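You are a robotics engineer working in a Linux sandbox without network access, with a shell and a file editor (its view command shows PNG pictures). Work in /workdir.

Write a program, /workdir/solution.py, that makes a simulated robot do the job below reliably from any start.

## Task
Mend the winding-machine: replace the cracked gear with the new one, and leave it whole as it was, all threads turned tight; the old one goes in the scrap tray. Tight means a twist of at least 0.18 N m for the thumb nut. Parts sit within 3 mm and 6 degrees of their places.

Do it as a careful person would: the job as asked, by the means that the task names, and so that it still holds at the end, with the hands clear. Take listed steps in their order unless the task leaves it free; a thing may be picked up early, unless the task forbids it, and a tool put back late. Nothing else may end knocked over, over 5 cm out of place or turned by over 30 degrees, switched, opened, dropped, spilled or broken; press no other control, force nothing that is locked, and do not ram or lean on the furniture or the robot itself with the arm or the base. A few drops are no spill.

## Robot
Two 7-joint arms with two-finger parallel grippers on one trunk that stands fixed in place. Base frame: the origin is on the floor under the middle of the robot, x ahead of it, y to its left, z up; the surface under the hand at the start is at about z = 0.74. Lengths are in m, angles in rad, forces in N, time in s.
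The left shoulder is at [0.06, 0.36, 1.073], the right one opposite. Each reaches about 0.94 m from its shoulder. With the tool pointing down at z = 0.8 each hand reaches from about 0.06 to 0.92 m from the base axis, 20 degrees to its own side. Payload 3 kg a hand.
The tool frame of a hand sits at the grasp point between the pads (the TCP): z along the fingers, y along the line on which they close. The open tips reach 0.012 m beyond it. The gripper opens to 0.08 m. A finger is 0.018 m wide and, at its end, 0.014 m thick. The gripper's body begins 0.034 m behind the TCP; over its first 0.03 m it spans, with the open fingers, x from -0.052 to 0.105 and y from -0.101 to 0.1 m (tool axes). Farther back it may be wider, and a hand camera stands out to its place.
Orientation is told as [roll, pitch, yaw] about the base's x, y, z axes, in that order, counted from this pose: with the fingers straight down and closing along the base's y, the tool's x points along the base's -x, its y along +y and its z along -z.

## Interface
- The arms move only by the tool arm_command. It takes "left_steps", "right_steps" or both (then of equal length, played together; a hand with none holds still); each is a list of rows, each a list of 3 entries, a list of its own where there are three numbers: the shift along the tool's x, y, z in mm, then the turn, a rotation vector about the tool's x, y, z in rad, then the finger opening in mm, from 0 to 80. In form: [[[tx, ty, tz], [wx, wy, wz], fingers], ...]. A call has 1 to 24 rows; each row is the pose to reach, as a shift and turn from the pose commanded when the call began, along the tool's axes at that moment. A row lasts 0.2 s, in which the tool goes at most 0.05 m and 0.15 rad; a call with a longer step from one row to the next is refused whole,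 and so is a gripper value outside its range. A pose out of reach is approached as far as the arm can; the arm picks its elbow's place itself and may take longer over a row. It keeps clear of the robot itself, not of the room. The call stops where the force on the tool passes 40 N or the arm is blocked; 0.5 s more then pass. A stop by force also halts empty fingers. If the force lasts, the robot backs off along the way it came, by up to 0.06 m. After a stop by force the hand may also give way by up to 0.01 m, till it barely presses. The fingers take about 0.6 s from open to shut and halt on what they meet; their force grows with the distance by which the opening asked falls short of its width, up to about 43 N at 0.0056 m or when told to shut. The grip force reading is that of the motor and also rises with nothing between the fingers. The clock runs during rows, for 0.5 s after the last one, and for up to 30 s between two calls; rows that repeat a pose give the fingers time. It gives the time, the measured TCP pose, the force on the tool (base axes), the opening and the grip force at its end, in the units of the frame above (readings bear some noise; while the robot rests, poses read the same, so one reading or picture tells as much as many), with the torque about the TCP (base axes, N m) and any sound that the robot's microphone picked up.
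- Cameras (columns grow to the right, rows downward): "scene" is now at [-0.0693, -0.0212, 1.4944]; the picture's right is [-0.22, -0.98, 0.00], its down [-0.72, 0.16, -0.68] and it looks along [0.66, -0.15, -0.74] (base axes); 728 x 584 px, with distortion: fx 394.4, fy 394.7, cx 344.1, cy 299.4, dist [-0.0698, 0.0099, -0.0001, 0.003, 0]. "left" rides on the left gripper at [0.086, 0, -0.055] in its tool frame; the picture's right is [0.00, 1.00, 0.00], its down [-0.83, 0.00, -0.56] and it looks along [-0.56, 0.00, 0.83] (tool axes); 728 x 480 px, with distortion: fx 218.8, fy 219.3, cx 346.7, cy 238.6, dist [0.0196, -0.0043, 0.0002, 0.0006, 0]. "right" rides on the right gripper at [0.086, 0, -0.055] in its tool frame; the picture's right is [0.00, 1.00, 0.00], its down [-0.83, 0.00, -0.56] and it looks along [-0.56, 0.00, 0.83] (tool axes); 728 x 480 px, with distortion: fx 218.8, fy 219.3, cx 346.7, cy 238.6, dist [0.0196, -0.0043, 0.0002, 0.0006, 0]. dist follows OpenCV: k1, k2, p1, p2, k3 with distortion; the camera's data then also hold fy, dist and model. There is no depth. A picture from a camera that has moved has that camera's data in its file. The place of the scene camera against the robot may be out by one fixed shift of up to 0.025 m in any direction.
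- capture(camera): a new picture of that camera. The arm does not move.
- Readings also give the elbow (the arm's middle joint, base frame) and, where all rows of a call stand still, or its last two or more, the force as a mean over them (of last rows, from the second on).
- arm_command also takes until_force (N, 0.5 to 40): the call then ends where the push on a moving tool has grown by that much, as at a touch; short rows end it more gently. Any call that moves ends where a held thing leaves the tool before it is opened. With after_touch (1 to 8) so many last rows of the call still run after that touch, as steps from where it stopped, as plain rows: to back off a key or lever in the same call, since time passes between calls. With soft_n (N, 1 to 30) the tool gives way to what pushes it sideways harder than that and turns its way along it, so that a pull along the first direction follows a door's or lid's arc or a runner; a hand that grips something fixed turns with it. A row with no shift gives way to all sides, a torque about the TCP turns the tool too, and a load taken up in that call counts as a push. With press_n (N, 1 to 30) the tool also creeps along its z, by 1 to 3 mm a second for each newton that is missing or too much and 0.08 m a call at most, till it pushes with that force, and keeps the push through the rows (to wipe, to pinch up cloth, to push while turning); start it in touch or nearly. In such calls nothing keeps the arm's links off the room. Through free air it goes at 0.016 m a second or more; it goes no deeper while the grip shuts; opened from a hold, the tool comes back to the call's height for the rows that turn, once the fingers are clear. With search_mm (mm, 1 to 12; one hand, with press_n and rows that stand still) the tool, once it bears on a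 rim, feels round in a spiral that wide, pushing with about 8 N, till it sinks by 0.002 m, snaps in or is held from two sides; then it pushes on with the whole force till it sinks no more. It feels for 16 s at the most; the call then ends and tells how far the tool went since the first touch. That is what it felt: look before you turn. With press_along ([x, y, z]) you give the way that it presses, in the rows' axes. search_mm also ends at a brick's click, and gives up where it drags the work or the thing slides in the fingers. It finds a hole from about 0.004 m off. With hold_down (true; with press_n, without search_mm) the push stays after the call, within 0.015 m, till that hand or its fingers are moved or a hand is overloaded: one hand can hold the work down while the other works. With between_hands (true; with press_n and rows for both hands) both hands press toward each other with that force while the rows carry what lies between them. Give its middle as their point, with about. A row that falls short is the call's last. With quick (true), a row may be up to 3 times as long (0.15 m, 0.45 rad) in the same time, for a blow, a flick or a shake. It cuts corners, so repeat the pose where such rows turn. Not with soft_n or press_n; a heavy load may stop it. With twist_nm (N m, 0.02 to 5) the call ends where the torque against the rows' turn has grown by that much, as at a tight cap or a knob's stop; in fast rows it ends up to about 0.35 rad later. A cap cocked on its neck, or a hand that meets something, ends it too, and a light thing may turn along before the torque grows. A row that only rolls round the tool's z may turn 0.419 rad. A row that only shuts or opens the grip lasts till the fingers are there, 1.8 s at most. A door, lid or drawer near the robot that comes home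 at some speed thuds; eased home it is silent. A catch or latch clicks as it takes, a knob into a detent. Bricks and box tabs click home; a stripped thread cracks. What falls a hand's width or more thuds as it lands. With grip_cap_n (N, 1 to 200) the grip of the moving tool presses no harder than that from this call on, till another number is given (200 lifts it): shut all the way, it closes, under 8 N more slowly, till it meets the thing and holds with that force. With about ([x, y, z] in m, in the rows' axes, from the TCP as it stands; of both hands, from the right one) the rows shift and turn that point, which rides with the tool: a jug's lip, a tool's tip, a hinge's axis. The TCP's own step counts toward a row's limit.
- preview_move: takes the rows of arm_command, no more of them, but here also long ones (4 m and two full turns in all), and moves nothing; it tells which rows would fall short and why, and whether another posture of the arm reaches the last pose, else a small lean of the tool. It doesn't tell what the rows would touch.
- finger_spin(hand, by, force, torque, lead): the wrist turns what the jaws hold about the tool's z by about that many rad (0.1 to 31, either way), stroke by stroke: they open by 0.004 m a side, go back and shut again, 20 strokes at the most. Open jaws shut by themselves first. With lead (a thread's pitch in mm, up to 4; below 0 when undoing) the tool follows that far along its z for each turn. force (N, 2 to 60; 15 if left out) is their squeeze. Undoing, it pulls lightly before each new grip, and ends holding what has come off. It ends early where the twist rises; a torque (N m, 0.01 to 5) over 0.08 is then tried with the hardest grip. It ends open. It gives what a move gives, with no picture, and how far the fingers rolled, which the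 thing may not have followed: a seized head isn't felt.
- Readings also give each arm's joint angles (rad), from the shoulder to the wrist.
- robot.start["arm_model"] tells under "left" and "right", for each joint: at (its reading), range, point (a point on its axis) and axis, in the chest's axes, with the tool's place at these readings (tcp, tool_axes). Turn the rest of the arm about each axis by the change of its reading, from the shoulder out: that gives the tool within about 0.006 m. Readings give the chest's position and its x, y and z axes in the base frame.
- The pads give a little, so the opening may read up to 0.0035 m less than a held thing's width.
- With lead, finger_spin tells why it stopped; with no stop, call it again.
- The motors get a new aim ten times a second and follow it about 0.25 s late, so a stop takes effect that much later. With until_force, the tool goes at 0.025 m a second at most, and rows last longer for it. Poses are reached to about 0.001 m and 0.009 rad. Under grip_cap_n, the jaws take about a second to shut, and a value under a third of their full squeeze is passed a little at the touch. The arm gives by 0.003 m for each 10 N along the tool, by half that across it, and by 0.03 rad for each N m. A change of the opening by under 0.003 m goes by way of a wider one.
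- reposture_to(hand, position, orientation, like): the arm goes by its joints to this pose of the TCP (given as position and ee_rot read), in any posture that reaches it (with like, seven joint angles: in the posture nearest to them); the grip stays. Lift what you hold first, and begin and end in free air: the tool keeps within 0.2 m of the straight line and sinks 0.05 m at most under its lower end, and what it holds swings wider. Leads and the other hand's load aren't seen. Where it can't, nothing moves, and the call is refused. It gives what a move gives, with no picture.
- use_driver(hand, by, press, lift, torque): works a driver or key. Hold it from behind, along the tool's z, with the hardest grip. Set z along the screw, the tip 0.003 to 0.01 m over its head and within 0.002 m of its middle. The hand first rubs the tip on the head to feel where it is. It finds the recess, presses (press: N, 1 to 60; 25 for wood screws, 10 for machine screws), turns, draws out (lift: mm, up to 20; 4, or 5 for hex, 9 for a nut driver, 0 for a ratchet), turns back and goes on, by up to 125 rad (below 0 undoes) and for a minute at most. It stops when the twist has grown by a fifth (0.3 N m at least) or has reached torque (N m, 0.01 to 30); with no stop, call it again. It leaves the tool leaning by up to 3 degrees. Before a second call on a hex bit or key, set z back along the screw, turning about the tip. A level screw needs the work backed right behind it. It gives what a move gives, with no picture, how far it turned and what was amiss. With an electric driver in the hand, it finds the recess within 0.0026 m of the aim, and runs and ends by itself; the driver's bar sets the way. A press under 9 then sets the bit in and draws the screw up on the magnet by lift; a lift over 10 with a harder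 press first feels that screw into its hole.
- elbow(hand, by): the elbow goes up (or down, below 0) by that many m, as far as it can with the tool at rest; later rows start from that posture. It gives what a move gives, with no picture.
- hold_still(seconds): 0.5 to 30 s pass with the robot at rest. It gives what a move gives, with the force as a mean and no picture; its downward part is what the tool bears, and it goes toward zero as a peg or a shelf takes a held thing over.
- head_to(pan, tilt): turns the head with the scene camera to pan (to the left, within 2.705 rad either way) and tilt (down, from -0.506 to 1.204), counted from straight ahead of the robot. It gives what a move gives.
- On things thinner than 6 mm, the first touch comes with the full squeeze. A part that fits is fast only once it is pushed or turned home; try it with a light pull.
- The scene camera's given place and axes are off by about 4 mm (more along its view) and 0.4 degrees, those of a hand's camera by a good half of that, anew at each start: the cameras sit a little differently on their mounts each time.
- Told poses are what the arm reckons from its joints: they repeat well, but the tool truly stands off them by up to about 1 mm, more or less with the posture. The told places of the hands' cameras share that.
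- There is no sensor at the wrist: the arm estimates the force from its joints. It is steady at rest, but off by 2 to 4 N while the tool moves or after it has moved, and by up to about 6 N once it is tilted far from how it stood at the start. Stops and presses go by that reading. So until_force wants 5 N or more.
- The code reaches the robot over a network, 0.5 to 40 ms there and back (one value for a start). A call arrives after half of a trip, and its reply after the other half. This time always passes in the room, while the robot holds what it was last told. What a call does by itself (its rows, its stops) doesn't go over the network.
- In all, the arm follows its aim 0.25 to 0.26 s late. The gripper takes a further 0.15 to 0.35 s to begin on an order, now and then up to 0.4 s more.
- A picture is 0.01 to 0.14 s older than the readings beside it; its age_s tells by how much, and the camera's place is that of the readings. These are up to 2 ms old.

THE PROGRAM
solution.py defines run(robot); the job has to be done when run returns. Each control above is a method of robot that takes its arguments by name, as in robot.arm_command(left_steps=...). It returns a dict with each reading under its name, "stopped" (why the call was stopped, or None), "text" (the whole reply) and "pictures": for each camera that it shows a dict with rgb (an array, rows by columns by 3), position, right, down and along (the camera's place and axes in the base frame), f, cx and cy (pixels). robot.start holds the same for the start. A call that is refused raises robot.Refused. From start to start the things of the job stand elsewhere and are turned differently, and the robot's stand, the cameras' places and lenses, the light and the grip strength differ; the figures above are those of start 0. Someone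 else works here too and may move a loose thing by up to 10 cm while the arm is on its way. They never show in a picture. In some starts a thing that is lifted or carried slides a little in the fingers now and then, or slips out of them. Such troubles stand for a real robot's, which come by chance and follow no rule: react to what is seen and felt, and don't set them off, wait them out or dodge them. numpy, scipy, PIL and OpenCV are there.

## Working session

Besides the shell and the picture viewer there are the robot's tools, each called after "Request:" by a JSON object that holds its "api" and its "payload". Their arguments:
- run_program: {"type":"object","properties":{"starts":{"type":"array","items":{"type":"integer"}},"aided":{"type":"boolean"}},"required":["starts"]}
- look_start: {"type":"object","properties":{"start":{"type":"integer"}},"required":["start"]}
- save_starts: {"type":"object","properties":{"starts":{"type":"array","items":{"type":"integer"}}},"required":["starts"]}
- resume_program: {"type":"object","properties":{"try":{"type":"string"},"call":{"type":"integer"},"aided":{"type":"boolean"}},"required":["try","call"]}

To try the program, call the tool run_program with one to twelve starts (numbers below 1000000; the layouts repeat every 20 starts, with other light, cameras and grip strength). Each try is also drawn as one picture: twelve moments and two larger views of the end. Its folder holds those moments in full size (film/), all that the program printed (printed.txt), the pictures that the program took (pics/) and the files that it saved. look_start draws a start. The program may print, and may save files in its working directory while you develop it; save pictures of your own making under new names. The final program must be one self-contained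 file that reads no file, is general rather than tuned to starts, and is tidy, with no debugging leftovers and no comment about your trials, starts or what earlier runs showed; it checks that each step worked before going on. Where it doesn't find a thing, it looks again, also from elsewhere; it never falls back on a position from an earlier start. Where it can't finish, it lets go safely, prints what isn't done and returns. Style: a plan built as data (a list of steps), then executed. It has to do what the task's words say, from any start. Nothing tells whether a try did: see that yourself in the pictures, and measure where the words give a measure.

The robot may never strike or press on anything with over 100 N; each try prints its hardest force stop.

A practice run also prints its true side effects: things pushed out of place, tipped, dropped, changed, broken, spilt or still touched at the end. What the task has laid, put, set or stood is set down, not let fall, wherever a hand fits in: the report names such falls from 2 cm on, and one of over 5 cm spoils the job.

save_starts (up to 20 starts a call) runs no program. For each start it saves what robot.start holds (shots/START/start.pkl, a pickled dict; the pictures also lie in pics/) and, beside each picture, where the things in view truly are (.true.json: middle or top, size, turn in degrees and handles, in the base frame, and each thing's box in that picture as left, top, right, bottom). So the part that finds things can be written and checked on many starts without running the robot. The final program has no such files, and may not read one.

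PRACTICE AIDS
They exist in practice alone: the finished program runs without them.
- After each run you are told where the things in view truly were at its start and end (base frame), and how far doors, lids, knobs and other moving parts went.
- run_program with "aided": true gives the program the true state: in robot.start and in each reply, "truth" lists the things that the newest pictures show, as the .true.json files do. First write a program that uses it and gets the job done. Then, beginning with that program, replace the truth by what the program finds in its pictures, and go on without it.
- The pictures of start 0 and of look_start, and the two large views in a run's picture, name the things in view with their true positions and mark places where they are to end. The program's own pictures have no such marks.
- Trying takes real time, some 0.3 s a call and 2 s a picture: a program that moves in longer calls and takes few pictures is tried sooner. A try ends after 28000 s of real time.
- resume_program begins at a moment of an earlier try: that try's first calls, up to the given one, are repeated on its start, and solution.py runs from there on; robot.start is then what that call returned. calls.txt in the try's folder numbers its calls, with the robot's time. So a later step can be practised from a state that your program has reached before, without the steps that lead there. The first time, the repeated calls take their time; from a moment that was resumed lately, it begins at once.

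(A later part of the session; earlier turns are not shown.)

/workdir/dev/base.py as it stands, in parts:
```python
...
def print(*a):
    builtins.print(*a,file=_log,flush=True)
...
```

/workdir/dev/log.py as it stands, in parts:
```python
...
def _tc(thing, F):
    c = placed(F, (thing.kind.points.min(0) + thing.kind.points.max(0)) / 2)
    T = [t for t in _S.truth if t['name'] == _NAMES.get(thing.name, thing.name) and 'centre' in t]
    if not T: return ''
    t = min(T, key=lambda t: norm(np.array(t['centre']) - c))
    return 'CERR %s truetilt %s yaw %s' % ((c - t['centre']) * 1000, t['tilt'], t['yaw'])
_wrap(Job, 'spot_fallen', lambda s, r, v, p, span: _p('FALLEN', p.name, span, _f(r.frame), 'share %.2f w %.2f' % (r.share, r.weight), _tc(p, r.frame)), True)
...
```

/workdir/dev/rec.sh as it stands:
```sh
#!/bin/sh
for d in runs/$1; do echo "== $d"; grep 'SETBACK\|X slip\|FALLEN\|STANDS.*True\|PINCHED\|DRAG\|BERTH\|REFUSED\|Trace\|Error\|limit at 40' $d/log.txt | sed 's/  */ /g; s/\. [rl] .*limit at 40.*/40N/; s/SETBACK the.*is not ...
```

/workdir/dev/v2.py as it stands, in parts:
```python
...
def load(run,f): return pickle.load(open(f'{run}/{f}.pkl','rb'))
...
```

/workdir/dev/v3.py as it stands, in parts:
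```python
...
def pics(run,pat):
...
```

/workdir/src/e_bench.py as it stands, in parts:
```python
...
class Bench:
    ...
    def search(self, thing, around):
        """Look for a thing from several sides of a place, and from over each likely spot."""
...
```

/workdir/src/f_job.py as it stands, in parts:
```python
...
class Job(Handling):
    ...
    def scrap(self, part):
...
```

```bash
cd /workdir; for s in 132 138 139 131 130; do echo == $s; dev/rec.sh 017_start$s 145 | grep 'bridge\|LOST' | sed 's/SETBACK the .* does not lie.*/MISS/; s/bridge//; s/FALLEN *0.14//; s/share//; s/truetilt/T/' | awk '/X slip/{p=1} p' | head -15; done
```

```text
== 132
 406.6 X slip  False 3 13
 409.2 LOST
 424.4  (554.5 -145.6 766.1 y-90.2 t148.6)  0.95 w 0.74 CERR [-0.4 -0.6 -1.3] T 31 yaw -90.0
 424.4 DRAG  [-2.9 -3. 22.7] yaw 30 pull [-21.7 -12.5 0. ]
 460.3  (558.5 -145.8 759.8 y89.8 t31.3)  0.95 w 0.75 CERR [-0.6 0.2 -0.8] T 31 yaw -90.0
 460.3 DRAG  [-2.9 -3. 21.3] yaw 30 pull [-21.7 -12.5 0. ]
 496.1  (553.8 -146.0 766.6 y-90.3 t149.2)  0.91 w 0.69 CERR [-0.2 0. -0.9] T 31 yaw -90.0
 496.1 DRAG  [-2.9 -3. 21.2] yaw 30 pull [-21.7 -12.5 0. ]
 531.0  (557.4 -146.5 759.2 y89.9 t30.3)  0.95 w 0.74 CERR [-0.6 -0.5 -0.4] T 30 yaw -90.0
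 531.0 DRAG  [-2.9 -3. 22.6] yaw 30 pull [-21.7 -12.5 0. ]
 566.6  (552.7 -146.7 766.2 y-90.1 t150.4)  0.94 w 0.72 CERR [-0.3 0.3 -0.3] T 29 yaw -90.0
 566.6 DRAG  [-3. -3. 17.] yaw -0 pull [-21.7 -12.5 0. ]
 609.7  (553.1 -147.1 766.0 y-90.2 t150.7)  0.89 w 0.62 CERR [0.1 -0.1 -0.5] T 29 yaw -90.0
 609.7 DRAG  [-3. -3. 18.2] yaw -0 pull [-21.7 -12.5 0. ]
 648.6  (556.7 -146.9 759.7 y89.8 t29.8)  0.86 w 0.58 CERR [-0.2 0.1 0.1] T 29 yaw -90.0
== 138
 746.9 X slip  True 4 13
 749.5 LOST
 764.7  (554.1 -147.4 767.7 y-90.7 t143.2)  0.87 w 0.60 CERR [-0.3 0.6 -0.5] T 37 yaw -90.0
 764.7 DRAG  [-4.2 -2.9 24. ] yaw 30 pull [-0. -25. 0.]
 801.5  (555.2 -150.5 767.7 y-90.1 t144.4)  0.86 w 0.58 CERR [-0.1 0.5 -0.5] T 36 yaw -90.0
 826.2 MISS
 841.5  (545.0 -149.9 762.0 y87.9 t37.5)  0.90 w 0.65 CERR [-0.5 0. 0.2] T 38 yaw -92.0
 864.8 MISS
 880.6  (548.2 -149.7 767.9 y-93.4 t144.0)  0.90 w 0.64 CERR [-0.1 0.5 -0.3] T 36 yaw -93.0
 880.6 DRAG  [-4.3 -2.7 23.8] yaw -0 pull [-0. -25. 0.]
 916.0  (551.0 -157.9 767.0 y-91.6 t149.4)  0.81 w 0.46 CERR [0. 0.2 -0.5] T 31 yaw -92.0
 938.8 MISS
 956.5  (549.0 -158.1 767.4 y-91.3 t147.4)  0.85 w 0.54 CERR [-0.2 -0. -0. ] T 33 yaw -91.0
 977.4 MISS
 993.3  (543.9 -157.9 767.3 y-91.7 t148.1)  0.91 w 0.66 CERR [-0.3 0.2 -0.1] T 32 yaw -92.0
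== 139
 780.1 X slip  True 2 13
 782.7 LOST
 797.9  (509.6 -151.6 767.7 y-90.0 t144.3)  0.90 w 0.65 CERR [-0.1 -0.6 -0.5] T 36 yaw -90.0
 820.4 LOST
 836.5  (515.7 -151.6 761.6 y90.6 t35.7)  0.93 w 0.72 CERR [0.3 0.4 -0.2] T 35 yaw -89.0
 857.4 LOST
 873.9  (517.7 -151.4 762.3 y90.9 t38.3)  0.94 w 0.73 CERR [0.3 0.6 0.5] T 38 yaw -89.0
 873.9 DRAG  [-2.4 -3. 20.9] yaw -0 pull [-25. 0. 0.]
 909.3  (516.6 -151.0 761.9 y91.5 t35.8)  0.95 w 0.76 CERR [0.2 -0.1 0.1] T 36 yaw -88.0
 929.6 LOST
 946.3  (515.3 -150.6 769.6 y-88.3 t137.6)  0.91 w 0.71 CERR [0. 0.4 0.6] T 42 yaw -88.0
 946.3 DRAG  [-2.1 -3. 21.4] yaw -0 pull [-25. 0. 0.]
 984.1  (512.8 -149.8 761.0 y90.3 t31.8)  0.92 w 0.69 CERR [-0.3 0.2 0.4] T 31 yaw -89.0
1002.5 PINCHED  w34.2/36.0 o50 tcp [0. 0. 4.] hand [0 6 90] tilt 0 CERR [0.7 0.2 1.4] T 32 yaw -90.0
1005.7 LOST
== 131
 380.2 X slip  False 8 13
 382.6 LOST
 397.7  (405.9 -149.1 767.4 y-88.7 t149.2)  0.95 w 0.75 CERR [-0. -0.1 -0.1] T 31 yaw -89.0
 417.5 PINCHED  w34.4/36.0 o44 tcp [-0. 0. 4.] hand [0 -6 92] tilt 0 CERR [-0.2 0.2 0.2] T 31 yaw -89.0
 422.2 LOST
 437.4  (368.0 -149.5 759.3 y-90.1 t179.9)  0.83 w 0.52 CERR [0. 0.5 0.3] T 0 yaw -90.0
 437.4 STANDS  True (368.0 -149.5 751.2 y89.9 t0.0)
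 492.8 LOST
== 130
1023.4 X slip  True 3 13
1026.1 LOST
1041.3  (355.6 -102.3 766.0 y-89.7 t148.6)  0.86 w 0.58 CERR [-1.3 -1.3 -1.4] T 32 yaw -90.0
1065.1  (356.1 -101.8 767.2 y-89.4 t148.3)  0.92 w 0.70 CERR [-0.8 -0.8 -0.2] T 32 yaw -90.0
1086.5 PINCHED  w33.6/36.0 o50 tcp [-0. 0. 4.] hand [0 -5 91] tilt 1 CERR [0.2 -1.5 0.8] T 34 yaw -89.0
1091.6 LOST
1108.3  (330.4 -100.2 758.9 y-88.3 t179.5)  0.84 w 0.53 CERR [-0.6 -0.2 -0.1] T 0 yaw -88.0
1108.3 STANDS  True (330.5 -100.3 750.7 y91.7 t0.1)
1166.9 LOST
1615.7 LOST
```

```bash
cd /workdir; n=$(grep -n 'DRAG bridge' runs/017_start132/log.txt | sed -n 3p | cut -d: -f1); sed -n "$n,+12p" runs/017_start132/log.txt | sed 's/  */ /g; s/ q \[[^]]*\]//; s/ tz [^ ]*//' | cut -c1-170; echo; n=$(grep -n 'REFUSED' runs/017_start138/log.txt | sed -n 1p | cut -d: -f1); sed -n "$((n-9)),+12p" runs/017_start138/log.txt | sed 's/  */ /g; s/ tz [^ ]*//' | cut -c1-230; echo;  n=$(grep -n 'REFUSED' runs/017_start134/log.txt | sed -n 1p | cut -d: -f1); sed -n "$((n-7)),+9p" runs/017_start134/log.txt | sed 's/  */ /g; s/ tz [^ ]*//' | cut -c1-230
```

```text
 496.1 DRAG bridge [-2.9 -3. 21.2] yaw 30 pull [-21.7 -12.5 0. ]
 509.6 . r 21 [-12.9 -2.6 53.2] 2.74 2.0 -> [ 553. -148.4 820.3] [ 0.1 -0.1 29.7] w2.9 g0 f [1.8 0.1 0.6] 
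 510.4 . r 1 [ 0.4 -0.4 17.5] -0.00 2.0 -> [ 552.9 -149.6 803.2] [ 0. -0.2 29.9] w2.9 g0 f [ 0.3 -0.5 0.2] 
 511.1 . r 1 [-0.3 0.6 0. ] -0.00 2.0 -> [ 552.8 -148.8 803. ] [-0.4 0.2 29.9] w2.9 g0 f [ 0.6 -0.6 -0.3] 
 511.8 . r 1 [-0. -0.2 -0.2] -0.00 2.0 -> [ 552.8 -148.7 803. ] [ 0. -0.1 29.9] w2.9 g0 f [-0.1 -0.5 -0.1] 
 514.9 . r 17 [ 0. -0.2 24.7] -0.00 2.0 {'until_force': 5} -> [ 552.9 -148.5 787. ] [ 0. -0.1 29.9] w2.9 g0 f [-0.6 0.4 0.2] stopped in row 13 (right hand): the force on 
 518.0 . r 13 [25. -0. -0.] 0.00 2.0 {'press_n': 4} -> [ 531. -161.1 775.8] [ 0.2 0. 29.9] w2.9 g0 f [ 1.3 -0.4 0.4] 
 518.8 . r 1 [ -0. 0.1 -27. ] 0.00 2.0 -> [ 530.4 -161.4 801.8] [ 0.2 0. 29.9] w2.9 g0 f [-0.1 -0.7 -2. ] 
 519.5 . r 1 [-0.7 -0. -4. ] 0.00 2.0 -> [ 532.1 -161.6 806.9] [ 0.3 0. 29.9] w2.9 g0 f [ 1. -0.2 -1.7] 
 519.5 > look_round bridge
 522.5 . r 12 [-15.6 22. -66.1] 1.56 80.0 -> [ 534.1 -134.1 872.8] [ 0.1 -0.2 -59.5] w79.4 g0 f [ 0.8 -0.1 -2.1] 
 522.5 PIC 54 right
 525.3 . r 11 [-17.6 -19.6 -0.3] -1.39 80.0 -> [ 526.5 -159.1 873.1] [-0.2 0.1 20.9] w79.4 g0 f [ 1.3 0.3 -0.4] 

1596.8 . r 11 [-16. -20.2 0.4] -1.40 80.0 -> [520.6 170.2 931.5] [ 0.3 0. 39.1] w80.1 g0 f [-0.6 -1. -0.5] q [ 1.6 0.9 -1. 1.5 0.8 1.2 -0.2] 
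1596.8 PIC 180 right
1599.7 . r 11 [-16.4 -19.3 0.2] -1.39 80.0 -> [544.9 165.5 931.7] [ 0.2 0.3 118.8] w80.1 g0 f [ 1.3 -1.2 -0.2] q [ 1.4 0.8 -0.7 1.4 0.6 1.1 -1.5] 
1599.7 PIC 181 right
1602.7 . r 11 [-16.3 -20.2 0.3] -1.40 80.0 -> [554.9 189.1 931.1] [ -0.1 0.4 -160.8] w80.1 g0 f [-0.2 -1.7 0.9] q [ 1.2 0.8 -0.5 1.3 0.4 1.1 -2.8] 
1602.7 PIC 182 right
1602.7 FALLEN second nut 0.55 (391.8 326.8 747.4 y167.4 t78.5) share 0.40 w -0.09 CERR [ -4.1 523.4 1. ] truetilt 0 yaw -105.0
1602.7 > look_round second nut
1612.9 . r 24 [ -99.8 -157.9 92.2] -3.08 80.0 -> [439.3 282.3 857.5] [ 0.2 0.2 53.5] w80.1 g0 f [ 0.9 -2. 1.3] q [ 1.6 1.1 -0.8 1.3 0.8 1.1 -0.2] 
1612.9 REFUSED arm_command row 1 steps farther than a row can; nothing moved
1612.9 > free_hand
1613.6 . r 1 [-0. -0. -0.] -0.00 80.0 -> [439.3 282.4 857.7] [ 0.2 0.2 53.6] w80.1 g0 f [ 1.4 -2. 1.3] q [ 1.6 1.1 -0.8 1.3 0.8 1.1 -0.2] 
1614.3 . r 1 [ 0.1 0.1 -30. ] 0.00 80.0 -> [439.3 282.5 864. ] [ 0.3 0.2 53.6] w80.1 g0 f [ 1.4 -0.7 -0.2] q [ 1.6 1.1 -0.8 1.3 0.8 1.1 -0.2] 

 357.3 PINCHED second nut w25.1/25.2 o39 tcp [-4.6 0.8 3.3] hand [ -5 41 125] tilt 176 CERR [ 0.8 -0.4 1.1] truetilt 178 yaw 126.0
 357.3 BERTH [ 0 -36 -88] (549.0 101.0 766.6 y-90.2 t102.0)
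 357.3 > set_down
 358.1 . r 1 [ 2.3 -0.2 -2.7] -0.00 17.2 -> [628.7 -53.1 817.9] [ -5.2 40.9 124.8] w25.1 g33 f [ 0.2 -0.5 -1.3] q [ 0.6 0.7 0.1 1.8 -1.1 0.9 -0.8] 
 363.5 . r 24 [-80.6 -19. -68.1] 2.30 17.2 -> [579.5 42. 818. ] [-1.5 -7.8 -8.6] w25.1 g34 f [0.3 1.4 0.1] q [ 0.7 0.7 -0. 1.8 -0.2 0.6 1. ] 
 367.0 . r 14 [42.2 50.3 25.4] 1.30 17.2 -> [548.3 97.3 785.7] [ -0.5 -36. -88.1] w25.1 g34 f [-0.4 -2.7 -0.3] q [ 1.5 1.5 -1.2 1.1 0.8 1.6 2.1] 
 368.0 . r 24 [ 7.3 0.5 10.6] -2.49 17.2 {'until_force': 6} -> [547.6 96.4 784.9] [ -0.7 -35.7 -93.6] w25.1 g34 f [-0.6 -1. 0.8] q [ 1.5 1.7 -1.6 1. 1.2 1.8 2.1] 
 368.0 REFUSED arm_command row 1 steps farther than a row can; nothing moved
 368.0 > free_hand
 368.0 > lift
```

```bash
cd /workdir; python - <<'E'
import glob,pickle,re
for s in (130,139,133):
    d='runs/017_start%d'%s; last=None; out=[]
    step=''
    for l in open(d+'/log.txt'):
        m=re.search(r'^ *([\d.]+)  > (fit .*|scrap.*|inspect)',l)
        if m: step=m.group(2)
        if 'X slip' in l: out.append('SLIP '+l.split('slip')[1].strip()[:10])
        if 'INSERTED' in l: out.append('INS '+re.sub(r' +',' ',l.split('INSERTED')[1].split('ERR')[0].replace('turn None rel','')))
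        m=re.search(r'^ *([\d.]+).*PIC (\d+)',l)
        if m:
            T={t['name']:t['yaw'] for t in pickle.load(open(d+'/p%03d.pkl'%int(m.group(2)),'rb'))['truth'] if 'yaw' in t}
            k=(T.get('pinion'),T.get('gear'))
            if None not in k and (last is None or abs(k[0]-last[0])>1 or abs(k[1]-last[1])>1): out.append('%s %s'%(m.group(1),k)); last=k
    print(s,' | '.join(o for o in out if 'nut' not in o)); print()
E
dev/rec.sh 017_start138 150 | grep 'second nut' | tail -22 | head -9
```

```text
130 4.7 (-75.0, -81.0) | SLIP new gear T | 657.4 (-75.0, -88.0) | 830.5 (-75.0, -92.0) | 943.6 (-75.0, -160.0) | 994.3 (-75.0, -150.0) | INS  new gear (0.3 -0.1 0.6 y179.8 t0.2)  | SLIP bridge Tru | INS  bridge (0.2 -0.4 0.1 y0.2 t0.1)  | INS  crank (0.2 -0.1 -0.1 y0.4 t0.2)  | INS  cap (1.2 -0.3 -1.6 y0.2 t0.1)  | SLIP cone True  | INS  cone (-1.5 -2.2 -0.5 y4.5 t0.3)  | 1681.7 (-57.0, -155.0)

139 5.1 (-75.0, -112.0) | SLIP new gear T | 595.0 (-75.0, -115.0) | 704.4 (-75.0, 71.0) | 752.6 (-75.0, 90.0) | INS  new gear (0.2 0.5 0.2 y-0.1 t0.4)  | SLIP bridge Tru | INS  bridge (0.3 -0.1 0.2 y-0.1 t0.3)  | SLIP crank True | INS  crank (0.6 0.7 -0.0 y-0.4 t0.2)  | INS  cap (-0.0 -0.3 -1.0 y0.2 t0.1)  | INS  cone (-2.0 -0.8 -0.3 y-5.7 t0.6)  | 1680.3 (-63.0, 87.0)

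133 4.8 (-75.0, -152.0) | SLIP bridge Fal | SLIP cracked ge | 814.5 (-75.0, -150.0) | INS  new gear (-0.8 -0.4 -0.0 y0.0 t0.9)  | INS  bridge (-0.1 0.0 1.7 y0.1 t0.2)  | INS  crank (0.5 0.6 -0.4 y-0.1 t0.4)  | SLIP cap True 3 | INS  cap (1.3 -0.6 -1.1 y-120.1 t0.2)  | 1679.5 (-77.0, -151.0) | INS  cone (-0.4 -0.3 -0.9 y0.1 t1.8)  | 1729.7 (-80.0, -149.0)

 301.3 X slip second nut False 6 13
 320.8 FALLEN second nut 0.14 (578.3 -60.5 767.5 y49.2 t1.3) share 0.94 w 0.97 CERR [0.1 0.5 0.5] truetilt 0 yaw 42.0
 320.8 STANDS second nut True (578.0 -60.6 767.5 y164.3 t0.0)
1452.6 SETBACK the second nut is not seen standing on the mat
1467.7 FALLEN second nut 0.14 (549.4 -58.2 821.6 y129.1 t22.0) share 0.39 w -0.18 CERR [-85.6 192.6 30. ] truetilt 0 yaw 26.0
1490.4 FALLEN second nut 0.14 (505.2 -102.1 906.5 y-124.2 t135.3) share 0.38 w -0.07 CERR [111.5 93.9 152.9] truetilt 0 yaw -105.0
1511.6 FALLEN second nut 0.55 (368.3 -86.4 746.8 y-48.4 t51.9) share 0.22 w -0.23 CERR [-25.9 108.7 3.8] truetilt 0 yaw -105.0
1533.2 FALLEN second nut 0.14 (366.8 -36.5 740.1 y-121.8 t42.0) share 0.30 w -0.29 CERR [-15.8 159.6 -2. ] truetilt 0 yaw -105.0
1555.5 FALLEN second nut 0.55 (366.8 -354.9 748.1 y-93.6 t75.7) share 0.45 w -0.10 CERR [-21.9 -166.6 2.1] truetilt 0 yaw -105.0
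```

```bash
cd /workdir; for d in runs/017_*; do awk -v d=${d#runs/017_start} '/X slip/{if(s)print d, s; s=$4" "$5" "$6" "$7":"} /FALLEN/{for(i=1;i<=NF;i++)if($i=="truetilt")s=s" t"$(i+1)} /PINCHED/{s=s" P"} /DRAG/{s=s" D"} /SETBACK/{s=s" !"} /STANDS.*True/{s=s" OK"} END{print d, s}' $d/log.txt; done | grep -v gear | cut -c1-110 | sort -k2,3 | sed 's/True/on/; s/False/off/'; grep -h -B2 'limit at 40' runs/017_start130/log.txt | sed 's/  */ /g; s/ q \[[^]]*\]//; s/ tz [^ ]*//' | cut -c1-200
```

```text
126 bridge off 1 13: ! t2 P t0 OK
131 bridge off 8 13: ! t31 P ! t0 OK
132 bridge off 3 13: ! t31 D t31 D t31 D t30 D t29 D t29 D t29 D ! t29 D t29 D t29 D t29 D t29 D t29 D t29 D
133 bridge off 7 13: ! t0 OK
134 bridge off 5 13: ! t36 D t33 D t34 D t30 D t14 D t4 D t5 D ! t5 P t0 OK
136 bridge off 0 13: ! t2 OK
137 bridge off 2 13: ! t2 OK
130 bridge on 3 13: ! t32 t32 P ! t0 OK
135 bridge on 6 13: ! t0 P t0 OK
138 bridge on 4 13: ! t37 D t36 ! t38 ! t36 D t31 ! t33 ! t32 D t0 D t0 D t0 D t0 P t0 OK
139 bridge on 2 13: ! t36 ! t35 ! t38 D t36 ! t42 D t31 P ! t90 P t0 P t0 OK
133 cap on 3 8: ! t0 P t0 OK !
137 cap on 2 7: ! t180 t180 P t90 P t0 OK
130 cone on 2 13: ! t0 OK ! ! ! ! ! ! ! !
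135 cone on 10 13: ! t112 t112 P t0 OK
126 crank on 4 12: ! t31 P t4 OK
134 crank on 8 11: ! t135 t135 D t114 P t93 P t4 OK
139 crank on 2 11: ! t23 P t4 OK ! t0 t0 OK
126 first nut on 1: ! t39 t39 P t0 OK
128 first nut off 11: ! t0 OK
130 first nut on 1: ! t180 t180 P t90 P t0 OK
131 first nut off 4: ! t0 OK
133 first nut off 2: ! t180 t180 t180 t180 P t90 P ! t0 OK
134 first nut on 1: ! t0 OK
135 first nut on 7: ! t0 OK ! t0 P t0 OK
136 first nut off 16: ! t55 P t0 OK
137 first nut on 2: ! t0 P t0 OK
138 first nut on 11: ! t0 t0 OK ! t0 OK ! t0 t0 t0 t0 t0 t0 t0 t0 t0
139 first nut off 1: ! t0 P t0 OK ! t0 t0 t0 OK ! t0 OK
126 second nut off 5: ! t0 P t0 OK
130 second nut off 2: ! t0 t0 OK
132 second nut off 6: ! t0 t0 t0 OK
133 second nut on 5: ! t0 t0 t0 t0 OK
134 second nut off 5: ! t180 P t90 P t0 OK
135 second nut off 4: ! t0 t0 P t0 OK
137 second nut off 3: ! t0 t0 t0 P t0 t0 t0 OK
138 second nut off 6: ! t0 OK ! t16 t16 P t0 OK
139 second nut on 0: ! t0 OK
1284.8 . r 1 [-1.3 0.1 0.6] -0.01 39.0 -> [318. 136. 767.5] [ 7. 53.3 -159.2] w38.5 g0 f [-0.3 -4.2 11.4] 
1285.5 . r 1 [-1.5 0.3 0.6] -0.00 39.0 -> [318. 136. 767.6] [ 7.6 53.7 -158.5] w38.8 g0 f [ 1. -1.7 14.5] 
1286.5 . r 1 [-0. -0. -0.] -0.00 17.2 {'grip_cap_n': 38.0} -> [316.8 136.9 767. ] [ 7.2 53.7 -159. ] w24.8 g24 f [-1.2 0. 2. ] stopped in row 1 (right hand): the force on the tool passed its limit at 
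```

```bash
cd /workdir; for s in 133 139 132 137; do echo == $s; dev/rec.sh 017_start$s 150 | grep 'FALLEN.*nut' | sed 's/FALLEN //; s/ nut//; s/share//; s/truetilt/T/; s/ yaw.*//; s/ y[-0-9.]* t/ t/'; done; dev/rec.sh 017_start134 150 | grep 'bridge' | sed 's/FALLEN bridge 0.14//; s/share.*//' | tail -14;  dev/rec.sh 017_start138 150 | grep 'bridge' | sed 's/FALLEN bridge 0.14//; s/share.*//' | tail -12
```

```text
== 133
 215.9 first 0.14 (606.4 -87.2 915.4 t99.1)  0.86 w 0.41 CERR [66.8 53.6 155.1] T 180
 237.9 first 0.14 (540.9 -132.4 766.8 t176.5)  0.81 w 0.78 CERR [-0.6 0.6 -0.2] T 180
 258.2 first 0.55 (540.0 -132.8 766.5 t176.8)  0.79 w 0.74 CERR [-0.6 0.4 -0.5] T 180
 283.1 first 0.14 (540.7 -132.5 768.4 t179.1)  0.65 w 0.40 CERR [-0.3 0.6 1.4] T 180
 334.8 first 0.14 (544.6 193.7 764.8 t93.2)  0.76 w 0.71 CERR [-0.9 0.8 0.3] T 90
 383.7 first 0.14 (574.4 -90.2 751.3 t0.8)  0.97 w 1.04 CERR [-0.5 0.8 0.3] T 0
1017.4 first 0.14 (691.3 -147.4 805.1 t90.9)  0.71 w 0.74 CERR [-0.3 -0.3 0.9] T 90
1068.0 first 0.14 (582.8 -88.5 751.4 t2.5)  0.80 w 0.68 CERR [0.1 -0.3 0.4] T 0
1116.1 first 0.14 (580.5 -88.3 751.6 t1.1)  0.87 w 0.83 CERR [0.4 0.6 0.6] T 0
1167.2 first 0.14 (581.0 -87.7 751.5 t0.5)  0.95 w 0.97 CERR [-0.1 0.3 0.5] T 0
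1320.4 second 0.14 (644.2 76.2 926.8 t133.8)  0.52 w 0.17 CERR [54.5 30.1 162.2] T 0
1342.6 second 0.14 (583.4 45.9 750.4 t1.8)  0.94 w 1.02 CERR [-0.5 0.1 -0.6] T 0
1363.6 second 0.55 (583.5 45.9 752.0 t2.0)  0.93 w 0.99 CERR [-0.5 0.2 1. ] T 0
1387.5 second 0.14 (583.7 46.2 751.6 t0.6)  0.97 w 1.05 CERR [-0.4 0.3 0.6] T 0
== 139
 211.1 first 0.14 (622.4 -240.4 791.8 t0.4)  1.00 w 1.12 CERR [0.4 0.6 0.8] T 0
 254.0 first 0.14 (536.1 -190.1 751.8 t0.2)  0.93 w 0.92 CERR [0.1 -0.1 0.8] T 0
 396.1 second 0.14 (533.1 -101.8 880.9 t86.9)  0.52 w 0.14 CERR [-2.9 -42.8 122.3] T 0
 416.5 second 0.14 (536.8 -67.7 751.8 t1.2)  0.90 w 0.93 CERR [0.7 -0.7 0.8] T 0
 437.2 second 0.55 (536.6 -67.5 752.0 t1.3)  0.98 w 1.09 CERR [0.6 -0.3 1. ] T 0
1290.9 second 0.14 (550.9 -59.6 751.2 t0.8)  0.90 w 0.84 CERR [0. 0.4 0.2] T 0
== 132
 316.4 second 0.14 (591.0 -84.0 898.0 t84.5)  0.50 w 0.05 CERR [7. -33.9 123.8] T 0
 336.8 second 0.14 (584.8 -57.0 766.0 t2.0)  0.94 w 0.96 CERR [-0.3 0.7 -1. ] T 0
 357.2 second 0.55 (584.5 -57.8 766.2 t0.5)  0.92 w 0.90 CERR [-0.4 0.2 -0.8] T 0
== 137
 331.7 second 0.14 (588.7 -35.8 918.2 t80.0)  0.97 w 0.52 CERR [-60.7 27.7 144.6] T 0
 352.6 second 0.14 (653.8 -53.4 766.7 t13.1)  0.70 w 0.34 CERR [0.7 1.1 -0.5] T 0
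 372.4 second 0.55 (649.6 -56.3 767.8 t6.7)  0.79 w 0.59 CERR [-1.4 -0.4 0.7] T 0
 419.4 second 0.14 (533.8 -62.7 804.9 t17.1)  0.14 w -0.31 CERR [-48.5 4.6 53.6] T 0
 441.4 second 0.14 (580.0 -68.0 750.9 t0.4)  0.96 w 1.01 CERR [-0.1 -1. -0.1] T 0
 464.5 second 0.55 (580.0 -67.6 750.9 t0.7)  0.99 w 1.12 CERR [-0.1 -0.6 -0.1] T 0
 888.6 first 0.14 (623.7 -213.2 767.0 t0.2)  0.90 w 0.83 CERR [-0.3 -0.2 0. ] T 0
 938.0 first 0.14 (582.5 -187.6 751.5 t1.2)  0.90 w 0.83 CERR [0.4 -1.5 0.5] T 0
 838.7 DRAG bridge [-4.2 -3. 23.3] yaw -0 pull [-12.5 -21.7 0. ]
 875.2  (598.9 -173.5 760.4 y88.6 t30.2) 
 875.2 DRAG bridge [-4.3 -2.9 22.5] yaw -0 pull [-0. -25. 0.]
 912.0  (600.3 -188.9 759.6 y-90.3 t14.2) 
 912.0 DRAG bridge [-4.4 -2.9 18.5] yaw 30 pull [-0. -25. 0.]
 950.1  (602.8 -200.0 767.7 y-90.1 t175.7) 
 950.1 DRAG bridge [-4.2 -2.9 15.3] yaw -0 pull [-12.5 21.7 0. ]
 989.0  (591.4 -179.3 760.7 y90.3 t4.5) 
 989.0 DRAG bridge [-4.1 -2.9 15. ] yaw -0 pull [-21.7 12.5 0. ]
1015.1 SETBACK the bridge will not stand
1027.0  (578.3 -169.6 760.9 y92.7 t4.8) 
1048.5 PINCHED bridge w35.7/36.0 o50 tcp [0. 0. 11.] hand [-1 -4 93] tilt 4 CERR [0.3 0.2 0.6] truetilt 5 yaw -87.0
1071.5  (513.1 -150.8 751.2 y89.3 t0.4) 
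1071.5 STANDS bridge True (513.1 -150.8 751.1 y89.3 t0.0)
 993.3  (543.9 -157.9 767.3 y-91.7 t148.1) 
 993.3 DRAG bridge [-4.3 -2.8 22.9] yaw -0 pull [-25. 0. 0.]
1026.6  (542.8 -157.6 759.0 y-92.3 t179.7) 
1026.6 DRAG bridge [-4.3 -2.8 14.1] yaw -0 pull [-25. 0. 0.]
1061.2  (538.4 -157.8 751.2 y87.5 t0.3) 
1061.2 DRAG bridge [-4.3 -2.8 14.1] yaw -0 pull [-25. 0. 0.]
1097.6  (529.3 -158.0 751.3 y88.0 t0.0) 
1097.6 DRAG bridge [-4.3 -2.8 14. ] yaw 30 pull [-25. 0. 0.]
1133.7  (514.9 -159.9 759.1 y-95.9 t179.8) 
1153.4 PINCHED bridge w35.4/36.0 o50 tcp [0. 0. 14.] hand [0 0 84] tilt 0 CERR [0.1 0.2 -0.1] truetilt 0 yaw -96.0
1172.5  (455.6 -150.0 758.9 y-86.4 t179.8) 
1172.5 STANDS bridge True (455.6 -150.0 750.8 y93.6 t0.0)
```

```bash
cd /workdir; cat dev/v4.py; python - <<'E'
exec(open('/workdir/dev/v4.py').read())
n=pics('017_start138','FALLEN second nut 0.55')[0]; m=pics('017_start138','FALLEN second nut 0.14')[3]
print(n,m)
a=[cv2.imread('runs/017_start138/p%03d.png'%k) for k in range(n-3,n+1)]
cv2.imwrite('v/a.png',np.vstack([np.hstack(a[:2]),np.hstack(a[2:])]))
E
```

```text
exec(open('dev/v3.py').read())
NAMES = {'winder': 'winder base', 'new gear': 'gear', 'bridge': 'gear bridge', 'first nut': 'thumb nut', 'second nut': 'thumb nut', 'cap': 'axle cap', 'cone': 'winding cone'}
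def crop(v,c,r=.03,n=180,lines=()):
    im=cv2.imread(v.file) if hasattr(v,'file') else v.p['rgb'][:,:,::-1].copy()
    u=v.pixels(np.array(c)); h=r*219/max(placed(inverse(v.camera),c)[2],.03); k=n/(2*h)
    M=np.array([[-k,0,n/2+k*u[0]],[0,-k,n/2+k*u[1]]]); im=cv2.warpAffine(im,M,(n,n),flags=cv2.INTER_CUBIC)
    for pts in lines:
        for q in v.pixels(pts)@M[:,:2].T+M[:,2]: cv2.circle(im,(int(round(q[0])),int(round(q[1]))),0,(0,255,255),-1)
    return im
166 170
```

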